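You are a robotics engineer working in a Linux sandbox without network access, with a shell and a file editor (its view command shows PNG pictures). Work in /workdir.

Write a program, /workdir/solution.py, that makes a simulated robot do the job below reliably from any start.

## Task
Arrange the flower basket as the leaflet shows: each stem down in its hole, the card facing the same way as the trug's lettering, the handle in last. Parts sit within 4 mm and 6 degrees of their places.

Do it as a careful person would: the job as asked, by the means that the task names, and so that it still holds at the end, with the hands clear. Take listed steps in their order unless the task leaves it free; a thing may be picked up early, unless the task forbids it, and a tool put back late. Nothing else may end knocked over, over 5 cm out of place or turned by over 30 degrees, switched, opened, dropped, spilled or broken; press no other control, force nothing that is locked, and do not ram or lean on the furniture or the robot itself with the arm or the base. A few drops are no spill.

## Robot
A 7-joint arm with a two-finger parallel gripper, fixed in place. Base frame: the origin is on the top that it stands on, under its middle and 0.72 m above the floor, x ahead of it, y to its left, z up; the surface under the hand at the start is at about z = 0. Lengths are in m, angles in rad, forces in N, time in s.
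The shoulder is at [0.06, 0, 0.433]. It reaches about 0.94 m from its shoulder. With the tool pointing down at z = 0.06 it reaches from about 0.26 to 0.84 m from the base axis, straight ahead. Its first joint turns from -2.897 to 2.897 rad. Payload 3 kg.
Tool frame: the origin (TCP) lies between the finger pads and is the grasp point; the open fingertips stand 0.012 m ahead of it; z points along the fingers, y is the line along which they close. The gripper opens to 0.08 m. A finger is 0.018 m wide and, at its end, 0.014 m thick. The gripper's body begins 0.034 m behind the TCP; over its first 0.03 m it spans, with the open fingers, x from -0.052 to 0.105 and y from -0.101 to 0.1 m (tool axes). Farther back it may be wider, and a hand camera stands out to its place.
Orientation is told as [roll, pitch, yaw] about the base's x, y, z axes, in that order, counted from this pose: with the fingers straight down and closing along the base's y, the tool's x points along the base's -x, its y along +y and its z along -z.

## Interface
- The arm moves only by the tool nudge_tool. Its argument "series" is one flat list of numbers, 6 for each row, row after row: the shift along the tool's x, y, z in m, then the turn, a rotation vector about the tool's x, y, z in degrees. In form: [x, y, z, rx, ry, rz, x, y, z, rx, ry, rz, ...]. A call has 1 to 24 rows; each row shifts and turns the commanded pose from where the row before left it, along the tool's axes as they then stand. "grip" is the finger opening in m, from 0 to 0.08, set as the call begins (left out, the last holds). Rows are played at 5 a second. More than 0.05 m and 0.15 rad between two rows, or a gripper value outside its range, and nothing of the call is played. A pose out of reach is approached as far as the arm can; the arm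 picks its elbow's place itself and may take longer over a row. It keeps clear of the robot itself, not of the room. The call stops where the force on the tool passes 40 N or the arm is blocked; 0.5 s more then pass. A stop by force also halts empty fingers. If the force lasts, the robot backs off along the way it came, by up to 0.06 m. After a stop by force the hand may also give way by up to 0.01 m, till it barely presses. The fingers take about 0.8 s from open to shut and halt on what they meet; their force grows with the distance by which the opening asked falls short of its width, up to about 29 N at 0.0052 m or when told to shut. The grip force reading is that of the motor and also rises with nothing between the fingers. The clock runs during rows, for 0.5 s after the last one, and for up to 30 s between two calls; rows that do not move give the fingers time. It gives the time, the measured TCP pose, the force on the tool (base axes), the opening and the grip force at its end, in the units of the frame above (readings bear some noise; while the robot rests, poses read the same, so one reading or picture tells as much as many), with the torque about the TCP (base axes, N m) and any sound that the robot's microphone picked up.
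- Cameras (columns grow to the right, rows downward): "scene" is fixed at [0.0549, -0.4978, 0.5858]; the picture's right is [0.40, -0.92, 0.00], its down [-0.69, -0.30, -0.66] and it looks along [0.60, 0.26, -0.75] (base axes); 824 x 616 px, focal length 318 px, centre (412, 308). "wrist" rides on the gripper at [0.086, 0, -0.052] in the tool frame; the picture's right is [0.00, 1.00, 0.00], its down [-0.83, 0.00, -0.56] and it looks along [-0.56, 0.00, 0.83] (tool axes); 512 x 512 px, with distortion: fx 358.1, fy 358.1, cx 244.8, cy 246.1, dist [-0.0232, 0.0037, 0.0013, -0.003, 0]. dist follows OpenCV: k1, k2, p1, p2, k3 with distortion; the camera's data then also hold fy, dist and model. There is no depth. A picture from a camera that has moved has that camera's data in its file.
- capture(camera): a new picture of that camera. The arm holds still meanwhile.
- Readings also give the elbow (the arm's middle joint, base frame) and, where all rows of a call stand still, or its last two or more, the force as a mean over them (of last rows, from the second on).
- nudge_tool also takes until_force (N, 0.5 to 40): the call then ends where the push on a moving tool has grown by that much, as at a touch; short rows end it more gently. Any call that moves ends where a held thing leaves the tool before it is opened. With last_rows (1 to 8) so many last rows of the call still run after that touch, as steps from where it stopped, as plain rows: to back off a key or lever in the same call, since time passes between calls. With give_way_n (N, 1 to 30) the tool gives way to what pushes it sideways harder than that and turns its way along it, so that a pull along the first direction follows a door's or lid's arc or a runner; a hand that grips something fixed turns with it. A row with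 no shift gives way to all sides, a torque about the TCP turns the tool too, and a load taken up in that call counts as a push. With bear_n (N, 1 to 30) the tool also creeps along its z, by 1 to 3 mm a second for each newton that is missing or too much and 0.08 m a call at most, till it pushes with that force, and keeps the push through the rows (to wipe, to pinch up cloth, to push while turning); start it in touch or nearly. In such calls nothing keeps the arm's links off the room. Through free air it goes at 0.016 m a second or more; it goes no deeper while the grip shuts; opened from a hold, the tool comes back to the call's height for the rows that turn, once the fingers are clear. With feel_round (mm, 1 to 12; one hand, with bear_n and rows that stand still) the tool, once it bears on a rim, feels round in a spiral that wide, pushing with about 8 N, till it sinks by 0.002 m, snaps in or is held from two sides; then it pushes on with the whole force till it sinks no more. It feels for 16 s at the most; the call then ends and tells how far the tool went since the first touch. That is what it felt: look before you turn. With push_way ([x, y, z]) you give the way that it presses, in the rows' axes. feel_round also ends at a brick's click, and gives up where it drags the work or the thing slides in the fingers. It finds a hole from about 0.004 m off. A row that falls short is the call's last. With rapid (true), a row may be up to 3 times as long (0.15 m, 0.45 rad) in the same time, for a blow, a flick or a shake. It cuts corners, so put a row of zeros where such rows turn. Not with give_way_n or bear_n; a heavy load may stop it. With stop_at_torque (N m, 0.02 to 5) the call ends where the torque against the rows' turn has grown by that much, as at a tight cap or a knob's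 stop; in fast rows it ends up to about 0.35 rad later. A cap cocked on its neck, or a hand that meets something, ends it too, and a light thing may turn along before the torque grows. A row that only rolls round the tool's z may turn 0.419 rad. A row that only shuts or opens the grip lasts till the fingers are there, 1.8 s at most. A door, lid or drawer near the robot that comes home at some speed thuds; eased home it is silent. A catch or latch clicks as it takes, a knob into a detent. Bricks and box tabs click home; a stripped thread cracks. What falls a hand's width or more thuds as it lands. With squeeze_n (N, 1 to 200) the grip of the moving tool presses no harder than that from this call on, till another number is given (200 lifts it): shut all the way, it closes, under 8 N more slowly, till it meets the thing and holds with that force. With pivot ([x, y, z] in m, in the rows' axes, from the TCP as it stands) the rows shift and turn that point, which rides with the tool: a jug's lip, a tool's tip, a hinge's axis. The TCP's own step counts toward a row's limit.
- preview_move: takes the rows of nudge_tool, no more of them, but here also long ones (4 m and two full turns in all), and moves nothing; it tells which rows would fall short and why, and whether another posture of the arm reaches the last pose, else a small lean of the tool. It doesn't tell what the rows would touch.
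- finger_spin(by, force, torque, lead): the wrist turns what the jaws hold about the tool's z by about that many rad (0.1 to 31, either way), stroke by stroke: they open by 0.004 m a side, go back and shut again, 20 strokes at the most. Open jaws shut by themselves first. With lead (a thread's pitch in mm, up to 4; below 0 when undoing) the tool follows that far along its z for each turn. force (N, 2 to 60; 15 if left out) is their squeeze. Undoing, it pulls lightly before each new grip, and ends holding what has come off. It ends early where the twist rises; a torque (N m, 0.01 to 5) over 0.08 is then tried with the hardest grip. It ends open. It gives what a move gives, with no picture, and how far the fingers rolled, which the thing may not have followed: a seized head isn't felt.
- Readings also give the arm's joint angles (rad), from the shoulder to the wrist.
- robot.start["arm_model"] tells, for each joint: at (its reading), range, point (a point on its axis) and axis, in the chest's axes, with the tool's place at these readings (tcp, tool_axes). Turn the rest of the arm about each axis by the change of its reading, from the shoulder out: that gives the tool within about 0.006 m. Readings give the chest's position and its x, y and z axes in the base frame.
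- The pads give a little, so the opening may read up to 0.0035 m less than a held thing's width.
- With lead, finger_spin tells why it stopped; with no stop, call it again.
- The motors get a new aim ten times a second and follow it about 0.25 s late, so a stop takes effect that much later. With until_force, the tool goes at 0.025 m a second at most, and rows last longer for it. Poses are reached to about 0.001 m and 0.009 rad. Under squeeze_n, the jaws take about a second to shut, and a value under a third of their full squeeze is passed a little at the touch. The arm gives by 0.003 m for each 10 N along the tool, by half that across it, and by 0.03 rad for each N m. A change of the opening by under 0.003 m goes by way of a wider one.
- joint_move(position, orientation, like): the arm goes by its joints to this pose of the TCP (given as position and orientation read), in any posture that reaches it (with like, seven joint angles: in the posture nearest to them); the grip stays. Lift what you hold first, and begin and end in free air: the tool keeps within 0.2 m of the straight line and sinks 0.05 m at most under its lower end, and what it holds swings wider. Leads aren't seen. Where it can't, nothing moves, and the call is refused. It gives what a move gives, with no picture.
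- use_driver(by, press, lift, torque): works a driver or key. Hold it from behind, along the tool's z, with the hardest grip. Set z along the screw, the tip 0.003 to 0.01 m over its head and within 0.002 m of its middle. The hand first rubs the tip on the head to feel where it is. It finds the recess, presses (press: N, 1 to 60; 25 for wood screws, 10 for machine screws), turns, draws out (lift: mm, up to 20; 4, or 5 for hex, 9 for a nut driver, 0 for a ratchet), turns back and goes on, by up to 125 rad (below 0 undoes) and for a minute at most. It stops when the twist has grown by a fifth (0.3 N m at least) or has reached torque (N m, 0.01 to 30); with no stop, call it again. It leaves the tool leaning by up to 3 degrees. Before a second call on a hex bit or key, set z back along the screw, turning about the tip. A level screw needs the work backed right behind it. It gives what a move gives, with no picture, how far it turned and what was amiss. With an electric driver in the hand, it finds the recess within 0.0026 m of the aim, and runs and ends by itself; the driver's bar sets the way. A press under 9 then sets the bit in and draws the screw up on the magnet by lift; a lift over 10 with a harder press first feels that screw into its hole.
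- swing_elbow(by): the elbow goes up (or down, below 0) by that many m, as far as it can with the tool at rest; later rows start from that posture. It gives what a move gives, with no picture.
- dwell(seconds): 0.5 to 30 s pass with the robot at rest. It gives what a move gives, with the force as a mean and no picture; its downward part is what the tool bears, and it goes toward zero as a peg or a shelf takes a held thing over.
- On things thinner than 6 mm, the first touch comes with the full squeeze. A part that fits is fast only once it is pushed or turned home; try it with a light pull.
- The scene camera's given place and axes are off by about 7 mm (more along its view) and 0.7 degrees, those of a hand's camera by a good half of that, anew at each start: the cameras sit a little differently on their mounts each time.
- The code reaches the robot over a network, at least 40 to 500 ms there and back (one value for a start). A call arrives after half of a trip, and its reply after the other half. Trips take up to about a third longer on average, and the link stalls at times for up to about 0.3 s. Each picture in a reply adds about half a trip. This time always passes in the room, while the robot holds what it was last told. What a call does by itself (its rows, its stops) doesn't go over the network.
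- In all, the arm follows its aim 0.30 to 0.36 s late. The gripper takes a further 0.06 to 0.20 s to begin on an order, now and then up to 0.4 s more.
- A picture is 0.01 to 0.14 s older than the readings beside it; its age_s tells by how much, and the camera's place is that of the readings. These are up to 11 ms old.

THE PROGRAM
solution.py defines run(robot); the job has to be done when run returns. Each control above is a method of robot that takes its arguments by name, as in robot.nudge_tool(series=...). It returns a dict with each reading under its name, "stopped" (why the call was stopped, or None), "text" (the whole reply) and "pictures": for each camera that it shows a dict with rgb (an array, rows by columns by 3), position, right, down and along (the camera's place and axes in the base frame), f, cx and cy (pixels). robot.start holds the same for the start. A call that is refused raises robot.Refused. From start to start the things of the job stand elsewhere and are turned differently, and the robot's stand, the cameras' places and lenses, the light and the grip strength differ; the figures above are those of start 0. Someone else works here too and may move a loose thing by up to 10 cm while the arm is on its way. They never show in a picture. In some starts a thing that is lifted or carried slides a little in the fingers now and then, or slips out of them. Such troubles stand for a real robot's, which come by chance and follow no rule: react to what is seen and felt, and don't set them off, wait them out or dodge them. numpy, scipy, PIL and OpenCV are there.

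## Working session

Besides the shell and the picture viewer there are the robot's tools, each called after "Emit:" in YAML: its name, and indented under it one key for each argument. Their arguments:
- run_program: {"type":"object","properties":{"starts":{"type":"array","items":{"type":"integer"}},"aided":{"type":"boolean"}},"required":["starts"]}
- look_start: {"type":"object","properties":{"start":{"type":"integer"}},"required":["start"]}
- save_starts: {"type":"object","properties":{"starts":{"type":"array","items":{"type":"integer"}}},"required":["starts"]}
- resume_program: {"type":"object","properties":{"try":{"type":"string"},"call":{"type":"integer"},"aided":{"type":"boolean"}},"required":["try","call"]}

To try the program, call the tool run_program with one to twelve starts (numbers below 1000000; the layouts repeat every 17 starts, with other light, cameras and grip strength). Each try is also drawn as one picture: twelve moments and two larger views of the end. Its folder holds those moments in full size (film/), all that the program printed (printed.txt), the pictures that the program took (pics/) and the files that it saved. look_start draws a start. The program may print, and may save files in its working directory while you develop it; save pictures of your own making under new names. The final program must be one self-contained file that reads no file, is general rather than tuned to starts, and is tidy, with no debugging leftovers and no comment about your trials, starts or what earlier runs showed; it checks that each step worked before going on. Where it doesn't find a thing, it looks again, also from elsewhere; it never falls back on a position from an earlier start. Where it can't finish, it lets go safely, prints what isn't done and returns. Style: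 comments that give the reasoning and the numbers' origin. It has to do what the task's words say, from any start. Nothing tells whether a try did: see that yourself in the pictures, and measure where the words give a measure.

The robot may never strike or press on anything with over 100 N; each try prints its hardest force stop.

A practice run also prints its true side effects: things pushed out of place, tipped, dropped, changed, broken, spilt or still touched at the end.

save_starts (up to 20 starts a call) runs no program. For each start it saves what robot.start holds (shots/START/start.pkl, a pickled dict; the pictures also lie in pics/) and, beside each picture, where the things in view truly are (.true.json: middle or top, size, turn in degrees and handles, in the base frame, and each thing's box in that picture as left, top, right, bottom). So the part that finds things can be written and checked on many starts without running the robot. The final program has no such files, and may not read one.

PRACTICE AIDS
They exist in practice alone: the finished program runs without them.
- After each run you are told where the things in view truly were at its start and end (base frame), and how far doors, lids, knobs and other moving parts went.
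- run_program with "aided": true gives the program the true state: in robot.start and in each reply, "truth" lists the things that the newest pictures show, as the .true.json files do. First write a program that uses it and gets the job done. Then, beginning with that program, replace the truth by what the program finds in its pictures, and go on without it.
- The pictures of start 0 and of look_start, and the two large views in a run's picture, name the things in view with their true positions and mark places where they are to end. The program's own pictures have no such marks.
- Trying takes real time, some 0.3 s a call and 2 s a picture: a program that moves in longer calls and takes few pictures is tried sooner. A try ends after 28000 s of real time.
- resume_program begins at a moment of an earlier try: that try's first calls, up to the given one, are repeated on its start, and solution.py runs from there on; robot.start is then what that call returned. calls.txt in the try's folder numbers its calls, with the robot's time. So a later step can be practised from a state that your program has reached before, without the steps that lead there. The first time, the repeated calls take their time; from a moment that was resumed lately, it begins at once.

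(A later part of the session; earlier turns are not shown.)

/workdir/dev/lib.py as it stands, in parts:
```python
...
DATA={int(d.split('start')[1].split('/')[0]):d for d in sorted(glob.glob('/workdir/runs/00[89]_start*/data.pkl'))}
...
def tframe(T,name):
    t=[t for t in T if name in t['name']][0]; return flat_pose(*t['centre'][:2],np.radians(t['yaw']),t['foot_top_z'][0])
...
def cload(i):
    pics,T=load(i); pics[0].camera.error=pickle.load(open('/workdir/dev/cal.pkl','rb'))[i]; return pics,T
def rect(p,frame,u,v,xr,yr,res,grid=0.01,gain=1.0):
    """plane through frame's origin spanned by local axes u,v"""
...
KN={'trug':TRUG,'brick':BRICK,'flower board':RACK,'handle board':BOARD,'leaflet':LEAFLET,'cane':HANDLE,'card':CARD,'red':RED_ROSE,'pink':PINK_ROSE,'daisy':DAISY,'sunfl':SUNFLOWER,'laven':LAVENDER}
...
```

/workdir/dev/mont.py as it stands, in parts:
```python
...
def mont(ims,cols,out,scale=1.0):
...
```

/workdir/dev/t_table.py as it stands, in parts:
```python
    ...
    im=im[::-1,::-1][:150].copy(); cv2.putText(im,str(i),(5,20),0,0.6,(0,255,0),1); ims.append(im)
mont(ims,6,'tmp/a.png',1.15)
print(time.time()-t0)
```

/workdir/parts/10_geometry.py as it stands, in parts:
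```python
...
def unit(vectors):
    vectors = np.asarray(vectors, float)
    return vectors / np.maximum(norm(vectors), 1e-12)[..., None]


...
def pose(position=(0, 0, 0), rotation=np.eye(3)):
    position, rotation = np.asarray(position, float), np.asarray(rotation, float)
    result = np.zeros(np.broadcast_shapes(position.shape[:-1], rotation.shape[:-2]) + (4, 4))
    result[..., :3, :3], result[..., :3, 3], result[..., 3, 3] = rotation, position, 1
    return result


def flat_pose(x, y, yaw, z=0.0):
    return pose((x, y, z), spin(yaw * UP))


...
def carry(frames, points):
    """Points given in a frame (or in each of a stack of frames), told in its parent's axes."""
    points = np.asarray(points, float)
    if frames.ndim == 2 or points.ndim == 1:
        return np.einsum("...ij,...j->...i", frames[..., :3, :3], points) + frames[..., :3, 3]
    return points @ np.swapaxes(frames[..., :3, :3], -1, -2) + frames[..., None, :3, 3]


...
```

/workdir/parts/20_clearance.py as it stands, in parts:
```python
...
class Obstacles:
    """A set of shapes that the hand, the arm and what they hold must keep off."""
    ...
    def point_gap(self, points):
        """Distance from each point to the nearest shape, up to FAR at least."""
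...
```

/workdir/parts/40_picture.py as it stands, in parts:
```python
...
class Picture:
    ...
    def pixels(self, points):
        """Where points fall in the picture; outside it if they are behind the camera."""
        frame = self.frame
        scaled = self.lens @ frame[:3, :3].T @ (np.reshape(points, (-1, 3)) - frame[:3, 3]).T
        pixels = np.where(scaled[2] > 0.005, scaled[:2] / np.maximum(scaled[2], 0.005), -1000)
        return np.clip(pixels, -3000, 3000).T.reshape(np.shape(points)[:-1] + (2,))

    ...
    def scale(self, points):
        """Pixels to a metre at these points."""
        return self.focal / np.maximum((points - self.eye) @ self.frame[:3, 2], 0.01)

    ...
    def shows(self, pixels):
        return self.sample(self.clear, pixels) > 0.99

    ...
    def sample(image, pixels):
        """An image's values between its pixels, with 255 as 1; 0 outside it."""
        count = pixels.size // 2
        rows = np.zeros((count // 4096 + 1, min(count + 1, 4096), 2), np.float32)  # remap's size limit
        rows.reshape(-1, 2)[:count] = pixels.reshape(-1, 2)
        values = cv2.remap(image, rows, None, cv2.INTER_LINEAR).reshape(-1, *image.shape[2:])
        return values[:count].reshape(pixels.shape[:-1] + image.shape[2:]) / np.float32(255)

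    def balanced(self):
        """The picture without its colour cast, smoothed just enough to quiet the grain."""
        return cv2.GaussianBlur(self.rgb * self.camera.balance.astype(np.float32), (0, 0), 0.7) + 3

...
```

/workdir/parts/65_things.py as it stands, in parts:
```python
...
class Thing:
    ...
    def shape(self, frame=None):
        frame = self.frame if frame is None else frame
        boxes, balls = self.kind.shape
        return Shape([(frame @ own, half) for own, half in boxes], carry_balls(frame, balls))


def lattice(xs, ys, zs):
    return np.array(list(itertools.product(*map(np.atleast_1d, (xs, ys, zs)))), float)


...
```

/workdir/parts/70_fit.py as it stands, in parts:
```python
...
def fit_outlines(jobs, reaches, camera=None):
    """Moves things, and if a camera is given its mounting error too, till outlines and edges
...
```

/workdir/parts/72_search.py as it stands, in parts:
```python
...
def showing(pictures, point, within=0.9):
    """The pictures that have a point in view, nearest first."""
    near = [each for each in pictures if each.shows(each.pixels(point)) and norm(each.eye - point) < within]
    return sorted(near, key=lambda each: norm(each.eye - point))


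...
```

```bash
cd /workdir; cat parts/70_fit.py parts/72_search.py parts/75_room.py; cat dev/lib.py dev/x_survey.py dev/t_search.py
```

```text
# ---------------------------------------------------------------------------------------------
# Fitting a thing's outline to pictures.
# ---------------------------------------------------------------------------------------------


def outline(parts, frame, picture):
    """Points along the outline of a thing as a picture sees it, each with a second point a
    little farther along, and with the index of its part."""
    hulls, found = [], []
    for index, part in enumerate(parts):
        points = carry(frame, part.points)
        local = (points - picture.eye) @ picture.frame[:3, :3]
        if local[:, 2].min() < 0.008:
            continue
        plane = local[:, :2] / local[:, 2:]
        order = cv2.convexHull(plane.astype(np.float32), returnPoints=False)[:, 0]
        ring = np.append(order, order[0])
        sides = np.diff(plane[ring], axis=0)
        outward = unit(sides[:, ::-1] * (1, -1))
        hulls.append((outward, (outward * plane[order]).sum(1)))
        steps = np.diff(points[ring], axis=0)
        run = np.concatenate([[0], np.cumsum(norm(steps))])
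        at = np.arange(part.spacing / 2, run[-1], part.spacing)
        side = np.searchsorted(run, at) - 1
        along = unit(steps)[side]
        found.append((points[order][side] + along * (at - run[side])[:, None], along, index))
    result = [(np.zeros((0, 3)), np.zeros((0, 3)), np.zeros(0, int))]
    for own, (points, along, index) in enumerate(found):
        local = (points - picture.eye) @ picture.frame[:3, :3]
        free = np.ones(len(points), bool)
        for outward, limits in hulls[:own] + hulls[own + 1:]:
            free &= (local[:, :2] / local[:, 2:] @ outward.T - limits).max(1) > 0.5 / picture.focal
        result.append((points[free], points[free] + 0.001 * along[free], np.full(free.sum(), index)))
    return [np.concatenate(column) for column in zip(*result)]


def edges(parts, frame, picture, reach):
    """Looks across a thing's outline, by reach m or 2 pixels at least, for where its colour ends.
    Gives the outline's points, how fast each one's pixel goes outward as the point moves
    (pixels a metre), how far out the edge lies (pixels), and how sure that is (0: no edge)."""
    points, ahead, which = outline(parts, frame, picture)
    pixels = picture.pixels(points)
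    seen = picture.shows(pixels)
    points, pixels, which = points[seen], pixels[seen], which[seen]
    if not len(points):
        return points, points, np.zeros(0), np.zeros(0)
    along = unit(picture.pixels(ahead[seen]) - pixels)
    outward = along[:, ::-1] * (1, -1)
    slopes = (picture.pixels(points[:, None] + 1e-4 * np.eye(3)) - pixels[:, None]) @ outward[..., None]
    span = np.clip(reach * picture.scale(points), 2, 30)[:, None]
    steps = np.arange(-np.ceil(span.max()) - 4, np.ceil(span.max()) + 4.1, 0.5)
    lines = pixels[:, None] + steps[:, None] * outward[:, None]
    fit = np.zeros(lines.shape[:2])
    for index in np.unique(which):
        fit[which == index] = picture.sample(picture.mask(parts[index].colour), lines[which == index])
    drop = ndimage.correlate1d(fit, np.array([1, 1, 1, 1, 1, 0, -1, -1, -1, -1, -1]) / 5)
    drop *= (np.abs(steps) <= span) & ndimage.minimum_filter1d(picture.shows(lines), 9)
    best = (drop * (1 - 0.4 * (steps / span) ** 2)).argmax(1)
    # The colour's end is only good to a pixel; the steepest change near it is good to a fifth.
    strip = sum(picture.sample(picture.rgb, lines + shift * along[:, None]) for shift in (-1, 0, 1))
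    change = (ndimage.gaussian_filter1d(np.sqrt(strip), 1.2, axis=1, order=1) ** 2).sum(-1)
    offset = steps[best]
    for width in (1.5, 1.0, 1.0):
        near = change * np.exp(-0.5 * ((steps - offset[:, None]) / width) ** 2) + 1e-12
        offset = near @ steps / near.sum(1)
    sure = ramp(drop[np.arange(len(best)), best], 0.45, 0.4)
    return points, slopes[..., 0] / 1e-4, offset, sure * np.array([part.trust for part in parts])[which]


def nudged(frame, step):
    return frame @ pose(step[:3], spin(step[3:]))


def fit_outlines(jobs, reaches, camera=None):
    """Moves things, and if a camera is given its mounting error too, till outlines and edges
    agree. Each job is (thing, pictures, how far its pose may be off along and about its own
    axes). There is a round for each reach. Returns the share of each outline that was found."""
    # The data sheet's figures for a hand's camera: 4 mm and 0.4 degrees.
    doubts = [doubt for _, _, doubt in jobs] + [(0.004,) * 3 + (0.007,) * 3] * (camera is not None)
    firmness, moved = 1 / np.concatenate(doubts) ** 2, np.zeros(6 * len(doubts))
    for reach in reaches:
        rows, offsets, sures, spans, owners = [np.zeros((0, len(moved)))], [], [], [], []
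        for index, (thing, pictures, _) in enumerate(jobs):
            for picture in pictures:
                points, slopes, offset, sure = edges(thing.kind.parts, thing.frame, picture, reach)
                row = np.zeros((len(points), len(doubts), 6))
                riders = [(index, thing.frame, 1)] + [(-1, picture.frame, -1)] * (camera is not None)
                for slot, frame, sign in riders:
                    turning = np.cross(points - frame[:3, 3], slopes)
                    row[:, slot] = sign * np.hstack([slopes @ frame[:3, :3], turning @ frame[:3, :3]])
                rows.append(row.reshape(len(points), len(moved)))
                offsets += list(offset)
                sures += list(sure)
                spans += list(np.maximum(reach * picture.scale(points), 2))
                owners += [index] * len(points)
        rows, offsets, sures, spans, owners = np.concatenate(rows), *map(np.array, (offsets, sures, spans, owners))
        step = np.zeros_like(moved)
        for share in (0.6, 0.45, 0.3, 0.3):  # edges far from the others' consensus count less and less
            weights = sures / (1 + ((offsets - rows @ step) / (share * spans)) ** 2) ** 2
            step = np.linalg.solve(rows.T * weights @ rows + np.diag(firmness),
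                                   rows.T * weights @ offsets - firmness * moved)
        moved += step
        for (thing, _, _), own in zip(jobs, step.reshape(-1, 6)):
            thing.frame = nudged(thing.frame, own)
        if camera is not None:
            camera.error = nudged(camera.error, step[-6:])
    agree = (sures > 0) & (np.abs(offsets - rows @ step) < 0.7 * spans)
    return [agree[owners == index].sum() / max((owners == index).sum(), 8) for index in range(len(jobs))]


# ---------------------------------------------------------------------------------------------
# Searching pictures for a kind of thing.
# ---------------------------------------------------------------------------------------------


def evidence(pictures, colour, points):
    """How well points fit a colour, over the pictures that show them; near ones count more."""
    total, count = np.zeros(points.shape[:-1]), np.zeros(points.shape[:-1])
    for picture in pictures:
        pixels = picture.pixels(points)
        weight = picture.sample(picture.clear, pixels) * np.minimum(picture.scale(points) / 700, 2)
        total += weight * picture.sample(picture.mask(colour), pixels)
        count += weight
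    # What one picture alone shows is less sure than what several agree on.
    return (total + 0.05) / (count + 0.25)


def score(kind, frames, pictures):
    """Near 1 for a pose that fits the pictures well; near 0 if any of the marks does not."""
    total = 1.0
    for colour, inner, outer in kind.marks:
        fit = evidence(pictures, colour, carry(frames, np.concatenate([inner, outer])))
        total *= np.maximum(fit[..., :len(inner)].mean(-1) - fit[..., len(inner):].mean(-1), 0) + 0.02
    return total ** (1 / len(kind.marks))


def showing(pictures, point, within=0.9):
    """The pictures that have a point in view, nearest first."""
    near = [each for each in pictures if each.shows(each.pixels(point)) and norm(each.eye - point) < within]
    return sorted(near, key=lambda each: norm(each.eye - point))


def climb(kind, frame, pictures, steps):
    """The best pose near a frame and its score, by random trials in ever smaller steps."""
    chance, anchor = np.random.default_rng(0), pose(kind.anchor[1])
    for size in (1, 1, 0.7, 0.5, 0.35, 0.25):
        trials = chance.normal(size=(120, 6)) * steps * size
        trials[0] = 0
        frames = frame @ anchor @ pose(trials[:, :3], spin(trials[:, 3:])) @ inverse(anchor)
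        scores = score(kind, frames, pictures)
        frame = frames[scores.argmax()]
    return scores.max(), frame


def blob_seeds(kind, pictures, possible):
    """Places where several pictures agree on a patch of the anchor's colour and size."""
    colours, _, radius = kind.anchor
    heights, found = np.arange(0.005, 0.26, 0.005), [np.zeros((0, 3))]
    for picture, colour in itertools.product(pictures, colours):
        patches = cv2.morphologyEx(picture.mask(colour) & picture.clear, cv2.MORPH_CLOSE, disc(2))
        _, _, stats, middles = cv2.connectedComponentsWithStats((patches > 127).astype(np.uint8))
        for area, ray in zip(stats[1:, 4], picture.rays(middles[1:])):
            if ray[2] < -0.3 and area > 12:
                places = picture.eye + ray * ((heights - picture.eye[2]) / ray[2])[:, None]
                size = area / (np.pi * (radius * picture.scale(places)) ** 2)
                found.append(places[(size > 0.04) & (size < 5)])
    places = np.concatenate(found)
    places = places[possible(places)]
    probes = places[:, None] + np.concatenate([0.3 * radius * cone(1.5, count=4), 2.2 * radius * cone(1.5, count=6)])
    fit = sum(evidence(pictures, colour, probes) for colour in colours)
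    return best_apart(places, fit[:, :4].mean(1) - fit[:, 4:].mean(1), 0.2, 0.02, 10)


def best_apart(places, scores, level, apart, most):
    """The best-scoring places, no two of them nearer than apart."""
    chosen, scores = [], scores.copy()
    while len(chosen) < most and scores.max(initial=0) > level:
        chosen.append(places[scores.argmax()])
        scores[norm(places - chosen[-1]) < apart] = 0
    return chosen


def search(kind, pictures, possible):
    """Things of a kind that the pictures show, each with its score, best first."""
    colours, anchor, radius = kind.anchor
    if radius:
        groups = [seed[None] for seed in blob_seeds(kind, pictures, possible)]
        steps = (0.003,) * 3 + (0.06,) * 3
    else:
        # A big thing stands flat: try it on every second cell that has its colour.
        places = GROUND[::2, ::2].reshape(-1, 3) + anchor[2] * UP
        places = places[possible(places)]
        places = places[sum(evidence(pictures, colour, places) for colour in colours) > 0.5]
        rough = kind._replace(marks=[(colour, inner[::2], outer[::2]) for colour, inner, outer in kind.marks])
        scores = np.max([score(rough, pose(places - turn @ anchor, turn), pictures)
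                         for turn in kind.turns[::2]], 0)
        groups = [places[norm(places - seed) < 0.03] for seed in best_apart(places, scores, 0.2, 0.06, 5)]
        steps = (0.006, 0.006, 0, 0, 0, 0.04)
    found = []
    for places in groups:
        near = showing(pictures, places[0])[:6]
        frames = pose(places[:, None] - kind.turns @ anchor, kind.turns).reshape(-1, 4, 4)
        frames = frames[frames[:, 2, 3] > -0.006]
        if near and len(frames):
            fit, frame = climb(kind, frames[score(kind, frames, near).argmax()], near, steps)
            found.append((fit, Thing(kind, frame)))
    chosen = []
    for fit, thing in sorted(found, key=lambda each: -each[0]):
        if all(norm(carry(thing.frame, anchor) - carry(other.frame, anchor)) > 1.5 * (radius or 0.08)
               for _, other in chosen):
            chosen.append((fit, thing))
    return chosen


def tell_board(board, pictures):
    """Settles which board it is and which way round: rails and blocks are of a redder wood."""
    grid = lattice(np.linspace(-0.13, 0.13, 27), np.linspace(-0.09, 0.09, 37), 0.032)
    red, count = np.zeros(len(grid)), np.full(len(grid), 1e-6)
    for picture in showing(pictures, board.frame[:3, 3], 0.65):
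        pixels = picture.pixels(carry(board.frame, grid))
        r, g, b = picture.sample(picture.balanced(), pixels).T
        weight = picture.shows(pixels) * picture.sample(picture.mask("wood"), pixels)
        red += weight * np.clip((r - g) / np.maximum(r - b, 1e-3), 0, 1)
        count += weight
    seen = count > 0.5
    red = red[seen] / count[seen] - np.mean(red[seen] / count[seen])
    fits = []
    for kind, turn in itertools.product((RACK, BOARD), (np.eye(4), flat_pose(0, 0, np.pi))):
        raised = Obstacles([Thing(kind, turn).shape()]).point_gap(grid[seen]) < 0
        fits.append((unit(red) @ unit(raised - raised.mean()), kind, board.frame @ turn))
    fit, board.kind, board.frame = max(fits, key=lambda each: each[0])
    return fit


def print_shown(thing, spots, pictures):
    """How much purple there is on a thing's -y side and on its +y side, at the spots where its
    print has flowers; None for a side that no picture shows well."""
    amounts = []
    for turn in (np.eye(4), flat_pose(0, 0, np.pi)):
        frame = thing.frame @ turn
        points = carry(frame, spots)
        facing = [each for each in pictures if each.shows(each.pixels(points)).all()
                  and -frame[:3, 1] @ unit(each.eye - points[0]) * each.scale(points[0]) > 350]
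        amounts.append(max((each.sample(each.mask("purple"), each.pixels(points)).mean()
                            for each in facing), default=None))
    return amounts


# ---------------------------------------------------------------------------------------------
# The room: the walls, and the table next door.
# ---------------------------------------------------------------------------------------------

SKEW = 0.07  # rad by which the leaflet may stand askew of the walls


def beyond(frame, half, height):
    """All that lies past a line along frame's x, on its +y side. The line's direction is unsure,
    so it bends inward from half a length either side of the origin."""
    return [box(frame @ flat_pose(side * half, 0, -side * SKEW), (-3, 0, -1), (3, 1, height))
            for side in (-1, 1)]


def table_side(pictures, frame, first):
    """Walks outward along frame's y, from first on, till the table's grey ends or no picture shows
    more of it. Returns how far that is, and whether something coloured lies beyond."""
    offsets = np.arange(first - 0.02, first + 0.9, 0.01)
    places = carry(frame, lattice(np.linspace(-0.3, 0.3, 31), offsets, 0)).reshape(31, -1, 3)
    steps, tints, count = (np.zeros((31, len(offsets) - 4)) for _ in range(3))
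    for picture in pictures:
        pixels = picture.pixels(places)
        shades, seen = np.log(picture.sample(picture.balanced(), pixels) + 1e-3), picture.shows(pixels)
        both = seen[:, 4:] & seen[:, :-4]
        steps += both * (shades[:, 4:] - shades[:, :-4]).max(-1)
        tints += both * np.ptp(shades[:, 4:], axis=-1)
        count += both
    # Over 40 mm the table's own shade changes by under 10 %; wall and wood are brighter by 25 %.
    edge, shown = steps > 0.2 * count + 1e-9, (count > 0).sum(0)
    ends = (edge.sum(0) > 0.6 * shown) | (shown < 8)
    end = ends.argmax() if ends.any() else len(ends) - 1
    coloured = (tints > 0.3 * count + 1e-9)[:, end:end + 5].sum() > 0.4 * shown[end:end + 5].sum()
    return offsets[end + 2], coloured


def room(leaflet, inside, pictures):
    """The leaflet stands against the back wall. Past each side of the table there is either
    another wall or, if it is coloured, a table with things up to 60 mm high on it."""
    boxes = beyond(leaflet @ pose((0, LEAFLET_DEPTH, 0)), 0.1, 2)
    for side in (-1, 1):
        frame = leaflet @ flat_pose(0, -0.15, side * np.pi / 2)
        first = carry(inverse(frame), inside)[:, 1].max()
        offset, coloured = table_side(pictures, frame, first + 0.01)
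        boxes += beyond(frame @ pose((0, offset, 0)), 0.1, 0.06 if coloured else 2)
    return Shape(boxes)
import glob,pickle,json,sys,os,time
sys.path.insert(0,'/workdir/dev')
from mont import mont
for f in sorted(glob.glob('/workdir/parts/*.py')): exec(compile(open(f).read(),f,'exec'))
np.set_printoptions(suppress=True,linewidth=200,precision=4)
def start_of(i): return pickle.load(open(f'/workdir/shots/{i}/start.pkl','rb'))
DATA={int(d.split('start')[1].split('/')[0]):d for d in sorted(glob.glob('/workdir/runs/00[89]_start*/data.pkl'))}
def load(i):
    S=pickle.load(open(DATA[i],'rb')); w=Camera(); pics=[]; T=[]
    for s in S:
        s['data']['rgb']=cv2.imdecode(s['data']['rgb'],1)
        if s['cam']=='wrist':
            p=Picture(s['data'],w); p.tool=s['tool']; p.width=s['width']; p.tag=s['tag']; p.joints=s['joints']; blank_fingers(p,p.tool,p.width); pics.append(p)
        for t in s['truth']:
            if not any(t['name']==u['name'] and norm(np.subtract(t['centre'],u['centre']))<0.004 for u in T): T.append(t)
    return pics,T
def tframe(T,name):
    t=[t for t in T if name in t['name']][0]; return flat_pose(*t['centre'][:2],np.radians(t['yaw']),t['foot_top_z'][0])
def bgr(p): return np.ascontiguousarray(p.rgb[...,::-1])
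def crop(im,c,r,z=1):
    M=np.array([[z,0,r*z-c[0]*z],[0,z,r*z-c[1]*z]],float); return cv2.warpAffine(im,M,(int(2*r*z),int(2*r*z)),flags=cv2.INTER_CUBIC)
def cload(i):
    pics,T=load(i); pics[0].camera.error=pickle.load(open('/workdir/dev/cal.pkl','rb'))[i]; return pics,T
def rect(p,frame,u,v,xr,yr,res,grid=0.01,gain=1.0):
    """plane through frame's origin spanned by local axes u,v"""
    X,Y=np.meshgrid(np.arange(xr[0],xr[1],res),np.arange(yr[1],yr[0],-res))
    P=carry(frame,X[...,None]*np.array(u,float)+Y[...,None]*np.array(v,float))
    im=cv2.remap(bgr(p),p.pixels(P).astype(np.float32),None,cv2.INTER_CUBIC)
    im=np.clip(im*gain,0,255).astype(np.uint8)
    if grid:
        for x in np.arange(np.ceil(xr[0]/grid),xr[1]/grid):
            c=int(round((x*grid-xr[0])/res)); cv2.line(im,(c,0),(c,5),(0,255,255))
            if x%2==0: cv2.putText(im,'%d'%round(x*grid*1000),(c-10,15),0,0.3,(0,255,255))
            for y in np.arange(np.ceil(yr[0]/grid),yr[1]/grid):
                r=int(round((yr[1]-y*grid)/res)); im[min(r,im.shape[0]-1),min(c,im.shape[1]-1)]=(0,255,255)
        for y in np.arange(np.ceil(yr[0]/grid),yr[1]/grid):
            r=int(round((yr[1]-y*grid)/res)); cv2.line(im,(0,r),(5,r),(0,255,255))
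            if y%2==0: cv2.putText(im,'%d'%round(y*grid*1000),(6,r+3),0,0.3,(0,255,255))
    return im
KN={'trug':TRUG,'brick':BRICK,'flower board':RACK,'handle board':BOARD,'leaflet':LEAFLET,'cane':HANDLE,'card':CARD,'red':RED_ROSE,'pink':PINK_ROSE,'daisy':DAISY,'sunfl':SUNFLOWER,'laven':LAVENDER}
MID={'trug':(0,0,.025),'brick':(0,0,.029),'flower board':(0,0,.017),'handle board':(0,0,.018),'leaflet':(0,.0965,.133),'cane':(0,0,.101),'card':(0,0,.037),'red':(0,0,.036),'pink':(0,0,.036),'daisy':(0,0,.054),'sunfl':(0,0,.071),'laven':(0,0,.0725)}
def terr(T,n,th):
    c=carry(th.frame,MID[n]); L=[t for t in T if n in t['name'] or ('board' in n and 'board' in t['name'])]
    if not L: return None,None
    t=min(L,key=lambda t:norm(c-t['centre'])); return c-t['centre'],t
PAL={'blue':(255,100,0),'green':(0,200,0),'wood':(40,90,140),'yellow':(0,255,255),'purple':(255,0,160),'pink':(200,150,255),'red':(0,0,255),'pale':(255,255,255)}
def maskim(p):
    im=np.zeros(p.rgb.shape,np.float32)
    for k,c in PAL.items():
        m=p.mask(k)[...,None]/255.; im=im*(1-m)+m*np.array(c)
    return (im*(p.clear[...,None]>0)).astype(np.uint8)
def draw(im,p,th,col=(0,255,255)):
    pts,_,_=outline(th.kind.parts,th.frame,p)
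    for x,y in p.pixels(pts):
        if 0<=x<im.shape[1]-1 and 0<=y<im.shape[0]-1: im[int(round(y)),int(round(x))]=col
    return im

def run(robot):
    import time,pickle
    np.set_printoptions(suppress=True,precision=3)
    log=open('log.txt','w')
    def P(*a): print(*a,file=log,flush=True)
    arm=Arm(robot); eyes=Eyes(robot,arm)
    saved=[]
    cap=robot.capture
    class R:
        def capture(s,camera):
            o=cap(camera=camera); saved.append(dict(cam=camera,data=o['pictures'][camera],truth=o['truth'],tool=arm.tool,width=arm.width,tag=tag[0],joints=arm.joints)); return o
    tag=['scene']; eyes.robot=R()
    scene=Picture(robot.start['pictures']['scene'],eyes.scene)
    ground=coloured_ground(scene)
    start=arm.tool[:3,3].copy()
    hand=carry(arm.tool,[(x,y,0) for x in (-0.06,0.11) for y in (-0.104,0.104)])
    def room():
        return Obstacles([STAND,Shape([box(np.eye(4),(-3,-3,-1),(3,3,0.27))]),fence(np.concatenate([GROUND[ground],hand,0.25*heading(np.arange(12)*np.pi/6)]))])
    tag=['survey']
    first=np.zeros(GROUND.shape); need=None
    seen=np.zeros(GROUND.shape[:2]); given_up=np.zeros_like(ground)
    for k in range(12):
        t0=time.process_time()
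        wanted=(cv2.dilate(ground.astype(np.uint8),disc(10))>0)&(norm(GROUND)<0.95)&(Obstacles([STAND]).point_gap(GROUND)>0.02)
        need=wanted*(2-np.minimum(seen,2))*~given_up
        sm=cv2.GaussianBlur(need.astype(np.float32),(0,0),11)
        P('need',need.sum(),sm.max())
        if sm.max()<0.2: break
        ij=np.unravel_index(sm.argmax(),sm.shape); target=GROUND[ij]
        dirs=cone(0,0.25,0.5,0.7); costs=0.8*(1-dirs[:,2])+2*(dirs@first[ij]>0.95)
        pic=eyes.look(target,dirs,(0.46,0.54),room(),costs)
        P(k,target,None if pic is None else (pic.eye,arm.joints),arm.stopped,round(time.process_time()-t0,2))
        if pic is None:
            given_up|=norm(GROUND-target)<0.15; continue
        px=pic.pixels(GROUND); way=pic.eye-GROUND; d=unit(way)
        vis=pic.inside(px,15)&(norm(way)<0.68)&(d[...,2]>0.6)&((px[...,1]<335)|(np.abs(px[...,0]-245)<130))
        new=vis&((d*first).sum(-1)<0.97)
        first[vis&(seen==0)]=d[vis&(seen==0)]; seen+=new
        if k<2:
            tag[0]='scene'; ground|=coloured_ground(eyes.overview()); tag[0]='survey'
    T={}
    for s in saved:
        for t in s['truth']:
            T[(t['name'],)+(tuple(np.round(t['centre'][:2],1)) if 'chenille' in t['name'] else ())]=t
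    def fr(n): t=T[(n,)]; return flat_pose(*t['centre'][:2],np.radians(t['yaw']))
    L=fr('basket leaflet'); H=fr('cane handle'); TR=fr('blue wooden trug'); B=fr('green foam brick')
    side=max(0.25,carry(inverse(L),carry(H,[(x,y,0) for x in (-.145,.145) for y in (-.17,.03)]))[:,0].max()-inverse(L)[0,3])+inverse(L)[0,3]
    obst=Obstacles([STAND,Shape([box(np.eye(4),(-3,-3,-1),(3,3,0.15)),box(L,(-3,0.085,0),(3,1,2)),box(L,(side+0.03,-3,0),(3,3,2)),box(L,(-.21,-.06,0),(.21,.1,.27)),box(H,(-.12,-.01,0),(.12,.01,.21))])])
    def go(name,target,wish,dist):
        tag[0]=name; t0=time.process_time()
        dirs=cone(0,0.25,0.5,0.75,0.95); pic=eyes.look(np.array(target),dirs,dist,obst,6*(1-dirs@unit(wish)))
        P(name,None if pic is None else (unit(pic.eye-target)@unit(wish),arm.joints),arm.stopped,round(time.process_time()-t0,2))
    for w in ((0,-1,1),(0,0,1),(0,1,1),(1,0,1.5),(-1,0,1.5)):
        go('trug',carry(TR,(0,0,0.04)),TR[:3,:3]@w,(0.26,0.32))
    for w in ((0.3,-0.5,1),(-0.5,0,1)):
        go('brick',carry(B,(0,0,0.05)),B[:3,:3]@w,(0.24,0.3))
    for w in ((0.6,-1,1),(-0.6,-1,1)):
        go('handle',carry(H,(0,-0.01,0.11)),H[:3,:3]@w,(0.3,0.36))
    for k,t in T.items():
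        if any(n in k[0] for n in ('rose','daisy','sunfl')) and np.random.rand()<0.45:
            y=np.radians(t['yaw'])
            for s in (-1,1): go(k[0],np.array(t['centre']),UP+0.5*s*heading(y),(0.22,0.27,0.33))
    for s in saved: s['data']['rgb']=cv2.imencode('.png',np.ascontiguousarray(s['data']['rgb']))[1]
    pickle.dump(saved,open('data.pkl','wb'))
exec(open('/workdir/dev/lib.py').read())
ids=[int(a) for a in sys.argv[1].split(',')] if len(sys.argv)>1 and sys.argv[1]!='all' else list(DATA)
names=sys.argv[2].split(',') if len(sys.argv)>2 else [n for n in KN if n!='handle board']
res={}
for i in ids:
    pics,T=cload(i); S=[]
    for p in pics:
        if p.tag in('survey','trug') and all(norm(p.eye-q.eye)>0.05 for q in S): S.append(p)
    L=tframe(T,'leaflet')@pose((0,-0.0965,0)); leaf=Thing(LEAFLET,L)
    ins=np.concatenate([carry(tframe(T,'flower board'),corners(*BOARD_SPAN)),carry(tframe(T,'cane')@pose((0,-0.07,0)),corners(*BOARD_SPAN)),carry(tframe(T,'brick'),corners(*BRICK_SPAN))])
    sc=Picture(start_of(i)['pictures']['scene'],Camera())
    W=room(L,ins,S+[sc]); O=Obstacles([W,STAND,leaf.shape()])
    line='%2d(%d)'%(i,len(S)); tt=[]
    if 'room' in names:
        for b in W.boxes[2::2]:
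            f=inverse(L)@b[0]; print(i,'x %.2f'%carry(f,(0,-0.5,0))[0],'h %.2f'%(2*b[1][2]-1),end=' | ')
        x=carry(inverse(L),ins)[:,0]; print('things %.2f %.2f'%(x.min(),x.max()),'base %.2f'%inverse(L)[0,3]); continue
    for n in names:
        poss=(lambda P:(norm(P)<1.05)) if n=='leaflet' else (lambda P:(O.point_gap(P)>0.005)&(norm(P)<1.05))
        t0=time.time(); F=search(KN[n],S,poss); tt.append(time.time()-t0); res[i,n]=F
        if n=='flower board':
            for fit,th in F[:2]:
                fit_outlines([(th,showing(S,th.frame[:3,3])[:5],STANDING)],(0.015,0.008,0.004,0.002)); q=tell_board(th,S); e,t=terr(T,n,th)
                line+='[%s %.2f %s]'%(th.kind.name[0],q,'?' if norm(e)>0.03 else '%s%d'%(t['name'][0],(np.degrees(yaw_of(th.frame))-t['yaw']+180)%360-180))
        if n=='trug':
            th=Thing(TRUG,tframe(T,'trug')); sp=np.concatenate([lattice((x-0.004,x,x+0.004),-0.0375,(0.021,0.025,0.029)) for x in (-0.076,0.076)])
            line+=str([None if a is None else round(float(a),2) for a in print_shown(th,sp,S)])
        if n=='cane' and F: O=Obstacles([W,STAND,leaf.shape(),Thing(HANDLE,tframe(T,'cane')).shape(),Thing(BRICK,tframe(T,'brick')).shape(),Thing(TRUG,tframe(T,'trug')).shape()])
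        cnt=2 if n in('red','pink','daisy','laven','flower board') else 1
        line+='|'+n[:2]
        for fit,th in F[:cnt+1]:
            e,t=terr(T,n,th); d=999 if e is None else norm(e)*1000
            line+=' %d'%(100*fit)+('/%d'%d if d<30 else 'x')
    print(line,' %.1fs'%sum(tt),flush=True)
```

View /workdir/start0/pics/000_scene.png

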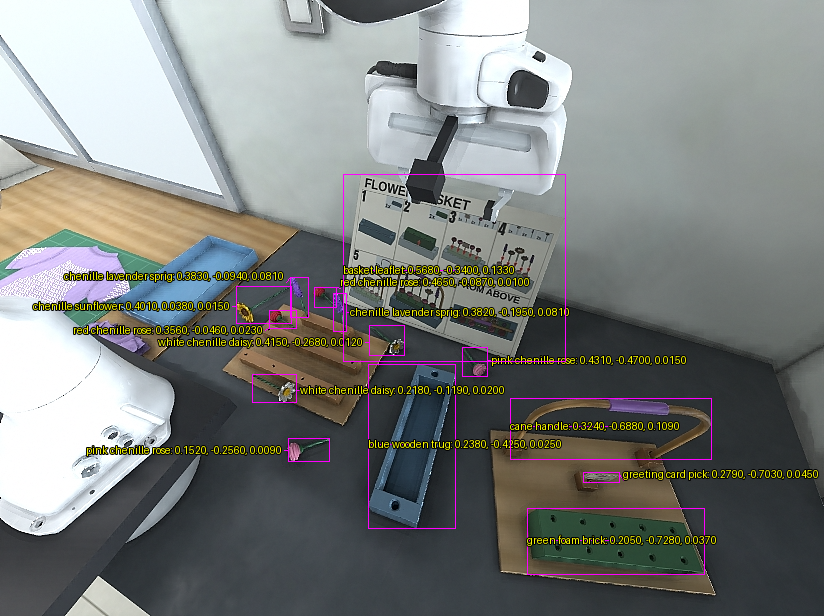

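```bash
cd /workdir; cat dev/mont.py; cat > tmp/a.py <<'E'
exec(open('/workdir/dev/lib.py').read())
ims=[];cards=[]
for i in (0,1,3,4,6,8,12,14):
    pics,T=cload(i)
    F=tframe(T,'trug')
    for turn in (0,np.pi):
        G=F@flat_pose(0,0,turn); c=carry(G,(0,-0.0375,0.025))
        L=[p for p in pics if p.shows(p.pixels(c))]
        p=max(L,key=lambda p:-G[:3,1]@unit(p.eye-c)*p.scale(c))
        im=rect(p,G@pose((0,-0.0375,0)),(1,0,0),(0,0,1),(-0.13,0.13),(-0.005,0.055),0.0005,grid=0.01 if i==0 else 0,gain=1.6)
        cv2.putText(im,'%d %.0f'%(i,-G[:3,1]@unit(p.eye-c)*p.scale(c)),(230,115),0,0.4,(0,255,255)); ims.append(im)
    G=tframe(T,'card'); c=carry(G,(0,0,0.059))
    L=[p for p in pics if p.shows(p.pixels(c))]
    for s in (1,-1):
        p=max(L,key=lambda p:-s*G[:3,1]@unit(p.eye-c)*p.scale(c))
        cards.append(rect(p,G,(s,0,0),(0,0,1),(-0.026,0.026),(0.035,0.08),0.0004,grid=0,gain=1.2))
A=np.vstack([np.hstack(ims[k:k+2]) for k in range(0,16,2)])
B=np.vstack([np.hstack(cards[0::2]),np.hstack(cards[1::2])])
B=cv2.resize(B,(A.shape[1],B.shape[0]))
cv2.imwrite('tmp/a.png',np.vstack([A,B]))
E
python3 tmp/a.py
```

```text
import cv2,numpy as np,sys
def mont(ims,cols,out,scale=1.0):
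    ims=[cv2.imread(i) if isinstance(i,str) else i for i in ims]
    if scale!=1: ims=[cv2.resize(i,None,fx=scale,fy=scale,interpolation=cv2.INTER_AREA if scale<1 else cv2.INTER_CUBIC) for i in ims]
    h=max(i.shape[0] for i in ims); w=max(i.shape[1] for i in ims)
    rows=(len(ims)+cols-1)//cols
    M=np.zeros((rows*h,cols*w,3),np.uint8)
    for k,i in enumerate(ims):
        if i.ndim==2: i=cv2.cvtColor(i,cv2.COLOR_GRAY2BGR)
        M[k//cols*h:k//cols*h+i.shape[0],k%cols*w:k%cols*w+i.shape[1]]=i
    cv2.imwrite(out,M)
if __name__=='__main__':
    mont(sys.argv[4:],int(sys.argv[2]),sys.argv[1],float(sys.argv[3]))
```

View /workdir/tmp/a.png

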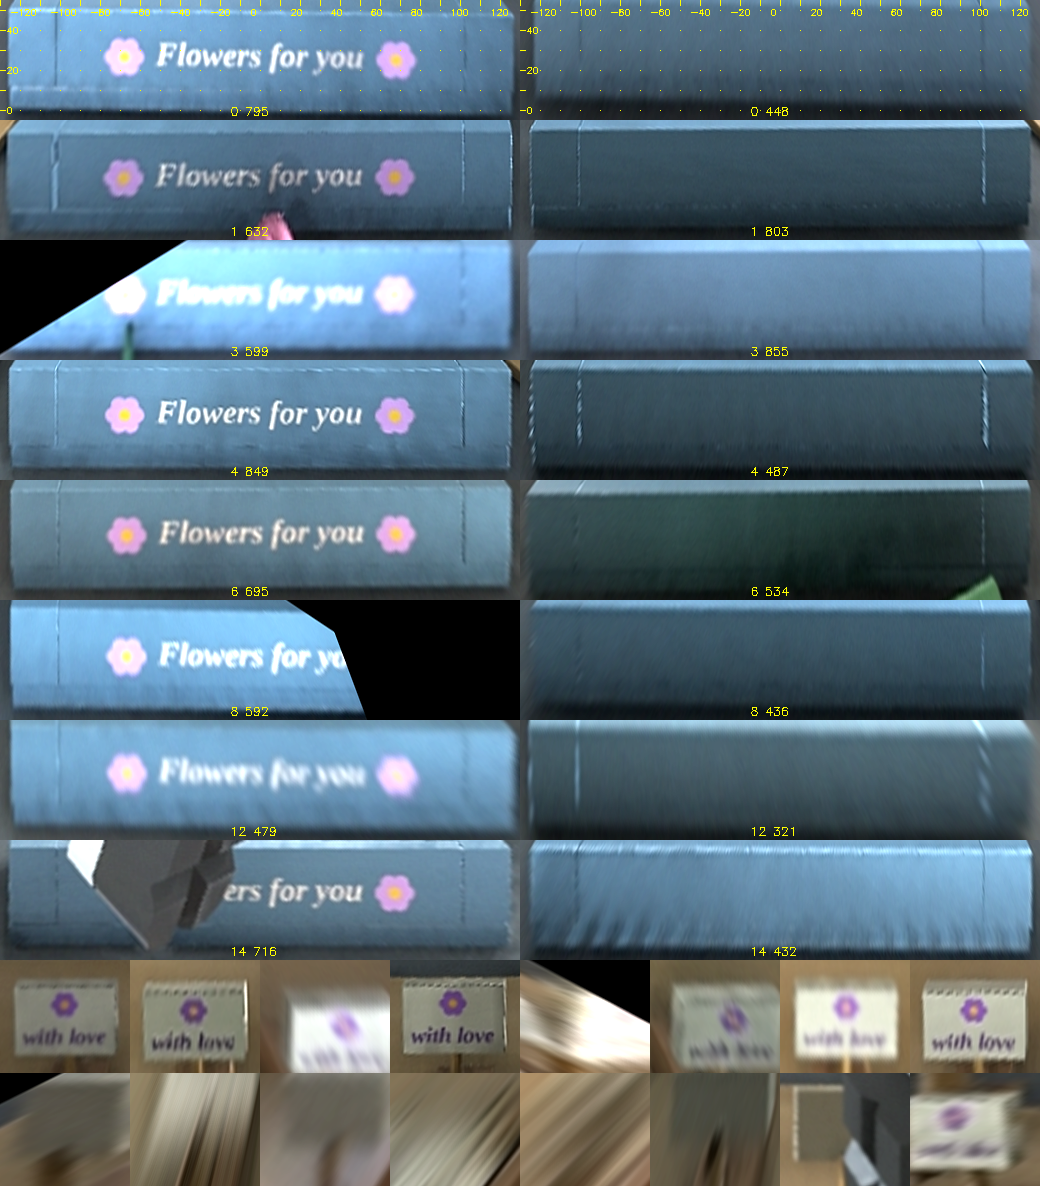

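```bash
cd /workdir; python3 - <<'E'
import re
s=open('parts/72_search.py').read()
i=s.index('def print_shown')
s=s[:i]+'''def tell_front(thing, pictures):
    """Turns a thing's frame so that its writing is on the -y side; tells whether the pictures
    settle that. From one 2 mm to the next along a line of writing the shade changes by over 10 %,
    on a blank side by under 4 %."""
    (half, depth, height), votes = thing.kind.writing, []
    line = lattice(np.arange(-half, half, 0.002), -depth, height + np.linspace(-0.004, 0.004, 5))
    for sign, frame in ((1, thing.frame), (-1, thing.frame @ HALF_TURN)):
        points = carry(frame, line)
        for picture in pictures:
            pixels = picture.pixels(points)
            facing = -frame[:3, 1] @ unit(picture.eye - points[0]) * picture.scale(points[0])
            if facing > 450 and picture.shows(pixels).all():
                shade = np.log(picture.sample(picture.balanced(), pixels).sum(1)).reshape(-1, 5)
                change = np.median(np.abs(np.diff(shade, axis=0)).max(1))
                votes.append(sign * np.clip((change - 0.06) / 0.04, -0.5, 1))
    if sum(votes) < 0:
        thing.frame = thing.frame @ HALF_TURN
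    return abs(sum(votes)) > 0.4
'''
open('parts/72_search.py','w').write(s)
E
cat > tmp/a.py <<'E'
exec(open('/workdir/dev/lib.py').read())
for i in DATA:
    pics,T=cload(i); out='%2d'%i
    for n,(half,depth,height) in (('trug',(0.05,0.0375,0.026)),('card',(0.016,0.0015,0.053))):
        th=Thing(KN[n],tframe(T,n))
        near=showing(pics,th.frame[:3,3],0.45)
        fit_outlines([(th,near,(0.002,0.002,0.001,0.01,0.01,0.02))],(0.003,0.002,0.001))
        line = lattice(np.arange(-half, half, 0.002), -depth, height + np.linspace(-0.004, 0.004, 5))
        for sign,frame in ((1,th.frame),(-1,th.frame@flat_pose(0,0,np.pi))):
            points=carry(frame,line); out+=' |'
            for p in pics:
                px=p.pixels(points); facing=-frame[:3,1]@unit(p.eye-points[0])*p.scale(points[0])
                if facing>400 and p.shows(px).all():
                    shade=np.log(p.sample(p.balanced(),px).sum(1)).reshape(-1,5)
                    out+=' %d@%d'%(100*np.median(np.abs(np.diff(shade,axis=0)).max(1)),facing/100)
    R=tframe(T,'flower board'); TR=tframe(T,'trug')
    d=[min(Obstacles([Thing(RACK,R).shape()]).point_gap(np.array([t['centre']]))[0],Obstacles([Thing(TRUG,TR).shape()]).point_gap(np.array([t['centre']]))[0]) for t in T if 'chenille' in t['name']]
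    print(out,'   far %.2f'%max(d),len(d))
E
python3 tmp/a.py
```

```text
 0 | 28@7 13@6 | 1@4 | 11@7 8@5 6@5 6@5 |    far 0.07 9
 4 | 37@8 | 1@4 | 16@8 11@5 12@4 12@4 |    far 0.11 9
 6 | 23@7 12@4 | 2@4 3@4 2@4 | |    far 0.07 9
 1 | 25@5 | 1@8 | 13@5 13@5 |    far 0.06 9
10 | 20@7 | 0@7 | 7@8 3@5 3@5 |    far 0.05 9
12 | 10@5 6@4 | | 4@5 |    far 0.08 9
14 | 25@6 | | 13@5 |    far 0.05 9
15 | 19@4 19@5 | 1@4 | 9@6 |    far 0.06 9
 2 | | 1@5 | 15@7 |    far 0.10 9
 3 | 16@4 8@5 | 0@8 1@7 1@5 0@6 | |    far 0.08 9
 5 | 28@7 | 1@4 1@5 | |    far 0.09 9
 7 | | 0@4 0@6 | | 2@4    far 0.16 9
 8 | 18@4 13@4 | | |    far 0.08 9
 9 | 22@6 | 1@7 | |    far 0.12 9
```

```bash
cd /workdir; cat dev/x_phys.py | head -70; ls runs/007_start0 runs/007_start0/pics | head -80
```

```text
def run(robot):
    import time
    np.set_printoptions(suppress=True,precision=4)
    arm=Arm(robot)
    T={}
    for t in robot.start['truth']: T.setdefault(t['name'],[]).append(t)
    def truth(name):
        o=robot.capture(camera='scene')
        return [(t['centre'],t['yaw'],t['tilt']) for t in o['truth'] if name in t['name']]
    def snap(): robot.capture(camera='wrist')
    def down(p,yaw): return pose(p,spin(yaw*UP)@TOOL_DOWN)
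    obst=Obstacles([STAND,TABLE_TOP,Shape([box(np.eye(4),(0,-1,0),(1,1,0.16))])])
    def go(tool):
        t0=time.process_time()
        j,c=arm.reachable(tool[None],obst)
        legs=arm.route(j[0],tool,obst)
        print('go',c,None if legs is None else [l[0] is None for l in legs],round(time.process_time()-t0,2),end=' ')
        print(arm.travel(legs),arm.stopped,np.round(1000*(arm.tool-tool)[:3,3],1))
    b=T['green foam brick'][0]; tr=T['blue wooden trug'][0]
    by=np.radians(b['yaw']); ty=np.radians(tr['yaw']); bc=np.array(b['centre']); tc=np.array(tr['centre'])
    go(down((*bc[:2],0.25),by))
    arm.line(down((*bc[:2],0.10),by)); snap()
    b=[t for t in robot.capture(camera='wrist')['truth'] if 'brick' in t['name']][0]; bc=np.array(b['centre']); by=np.radians(b['yaw'])
    arm.line(down((*bc[:2],0.10),by))
    arm.line(down((*bc[:2],0.063),by),step=0.01,until_force=8)
    print('grip',arm.grip(0.0),truth('brick'))
    arm.line(down((*bc[:2],0.30),by)); print(arm.width,arm.force)
    go(down((*tc[:2],0.30),ty))
    arm.line(down((*tc[:2],0.115),ty)); arm.trim(np.zeros(3),np.array((*tc[:2],0.115))); snap(); print(truth('brick'))
    print(arm.line(down((*tc[:2],0.05),ty),step=0.003,until_force=5),arm.tool[:3,3],arm.force,truth('brick'))
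    arm.grip(0.08); arm.shift(0.08*UP); snap(); print(truth('brick'),truth('trug'))
    b=[t for t in robot.capture(camera='wrist')['truth'] if 'brick' in t['name']][0]; bc=np.array(b['centre']); by=np.radians(b['yaw'])
    B=flat_pose(*bc[:2],by); top=bc[2]+0.029
    for k,(l,hx,depth) in enumerate(zip(T['chenille lavender sprig'],(0.08,-0.08),(0.010,0.07))):
        c=np.array(l['centre'])
        arm.grip(0.04)
        go(down((*c[:2],0.25),-0.8)); arm.line(down((*c[:2],0.135),-0.8),step=0.01,until_force=8)
        print('grip',arm.grip(0),truth('lav')); snap()
        arm.line(down((*c[:2],0.30),-0.8),step=0.02); print(arm.width,truth('lav')); snap()
        h=carry(B,(hx,0.016,top)); L=0.127
        go(down((*h[:2],0.30),-0.8)); arm.line(down(h+(L+0.006)*UP,-0.8)); arm.trim(np.zeros(3),h+(L+0.006)*UP); snap(); print('hole',h,truth('lav'))
        for d in np.arange(0.005,depth+1e-6,0.005):
            ok=arm.line(down(h+(L-d)*UP,-0.8),step=0.002,until_force=4); print(round(d,3),ok,round(top+L-arm.tool[2,3],4),arm.force)
            if not ok: break
        print(truth('lav')); arm.grip(0.04); robot.dwell(seconds=1); print('released',truth('lav')); snap()
        arm.shift(0.1*UP); snap()
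    c=np.array(T['greeting card pick'][0]['centre']); cy=np.radians(T['greeting card pick'][0]['yaw'])
    def cardpose(p,yaw): return pose(p,spin(yaw*UP)@spin(np.radians(25)*np.array([1.,0,0]))@spin(-np.pi/2*UP)@TOOL_DOWN)
    for flip in (0,):
        g=cardpose((*c[:2],0.070),cy); print(g[:3,:3])
        arm.grip(0.06)
        go(shifted(g,-0.2*g[:3,2])); arm.line(shifted(g,-0.05*g[:3,2])); snap(); print(arm.line(g,step=0.005,until_force=5))
        print('grip',arm.grip(0),truth('card')); snap()
        arm.shift(0.035*UP,step=0.01); arm.line(shifted(g,-0.22*g[:3,2])); snap(); print(arm.width,truth('card'))
        h=carry(B,(0,-0.016,top)); L=0.062
        go(cardpose((*h[:2],0.30),by)); arm.line(cardpose(h+(L+0.006)*UP,by)); arm.trim(np.zeros(3),h+(L+0.006)*UP); snap(); print('hole',h,truth('card'))
        for d in np.arange(0.005,0.05,0.005):
            ok=arm.line(cardpose(h+(L-d)*UP,by),step=0.002,until_force=4); print(round(d,3),ok,round(top+L-arm.tool[2,3],4),arm.force)
            if not ok: break
        print(truth('card')); arm.grip(0.06); robot.dwell(seconds=1); print('released',truth('card')); snap()
        arm.shift(-0.08*arm.tool[:3,2]); snap()
runs/007_start0:
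calls.txt
film
film.png
pics
printed.txt
solution.py

runs/007_start0/pics:
000_scene.json
000_scene.png
000_wrist.json
000_wrist.png
003_wrist.json
003_wrist.png
004_wrist.json
004_wrist.png
010_scene.json
010_scene.png
020_wrist.json
020_wrist.png
021_scene.json
021_scene.png
023_scene.json
023_scene.png
026_wrist.json
026_wrist.png
027_scene.json
027_scene.png
028_scene.json
028_scene.png
029_wrist.json
029_wrist.png
037_scene.json
037_scene.png
038_wrist.json
038_wrist.png
040_scene.json
040_scene.png
041_wrist.json
041_wrist.png
049_wrist.json
049_wrist.png
050_scene.json
050_scene.png
053_scene.json
053_scene.png
056_scene.json
056_scene.png
057_wrist.json
057_wrist.png
059_wrist.json
059_wrist.png
066_scene.json
066_scene.png
067_wrist.json
067_wrist.png
069_scene.json
069_scene.png
070_wrist.json
070_wrist.png
077_wrist.json
077_wrist.png
078_scene.json
078_scene.png
086_scene.json
086_scene.png
089_scene.json
089_scene.png
090_wrist.json
090_wrist.png
092_wrist.json
092_wrist.png
097_wrist.json
097_wrist.png
101_scene.json
101_scene.png
102_wrist.json
102_wrist.png
105_wrist.json
```

```bash
cd /workdir; cat > tmp/a.py <<'E'
exec(open('/workdir/dev/lib.py').read())
ims=[]
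for i in (0,1,4,8):
    pics,T=cload(i)
    F=tframe(T,'trug')
    for x in (-0.113,0.113):
        c=carry(F,(x,0,0.05))
        L=[p for p in pics if p.shows(p.pixels(c))]
        p=max(L,key=lambda p:unit(p.eye-c)[2]**3*p.scale(c))
        ims.append(rect(p,F@pose((x,0,0.05)),(1,0,0),(0,1,0),(-0.02,0.02),(-0.02,0.02),0.00016,grid=0.005,gain=1.8))
for i in (0,1,4,8):
    pics,T=cload(i); H=tframe(T,'cane')
    c=carry(H,(0.113,0,0.04))
    L=[p for p in pics if p.shows(p.pixels(c))]
    p=max(L,key=lambda p:abs(H[:3,1]@unit(p.eye-c))*p.scale(c))
    ims.append(rect(p,H@pose((0.113,0,0)),(1,0,0),(0,0,1),(-0.03,0.03),(0.0,0.06),0.00024,grid=0.01,gain=1.8))
mont(ims,4,'tmp/a.png')
E
python3 tmp/a.py
```

```text
(no output)
```

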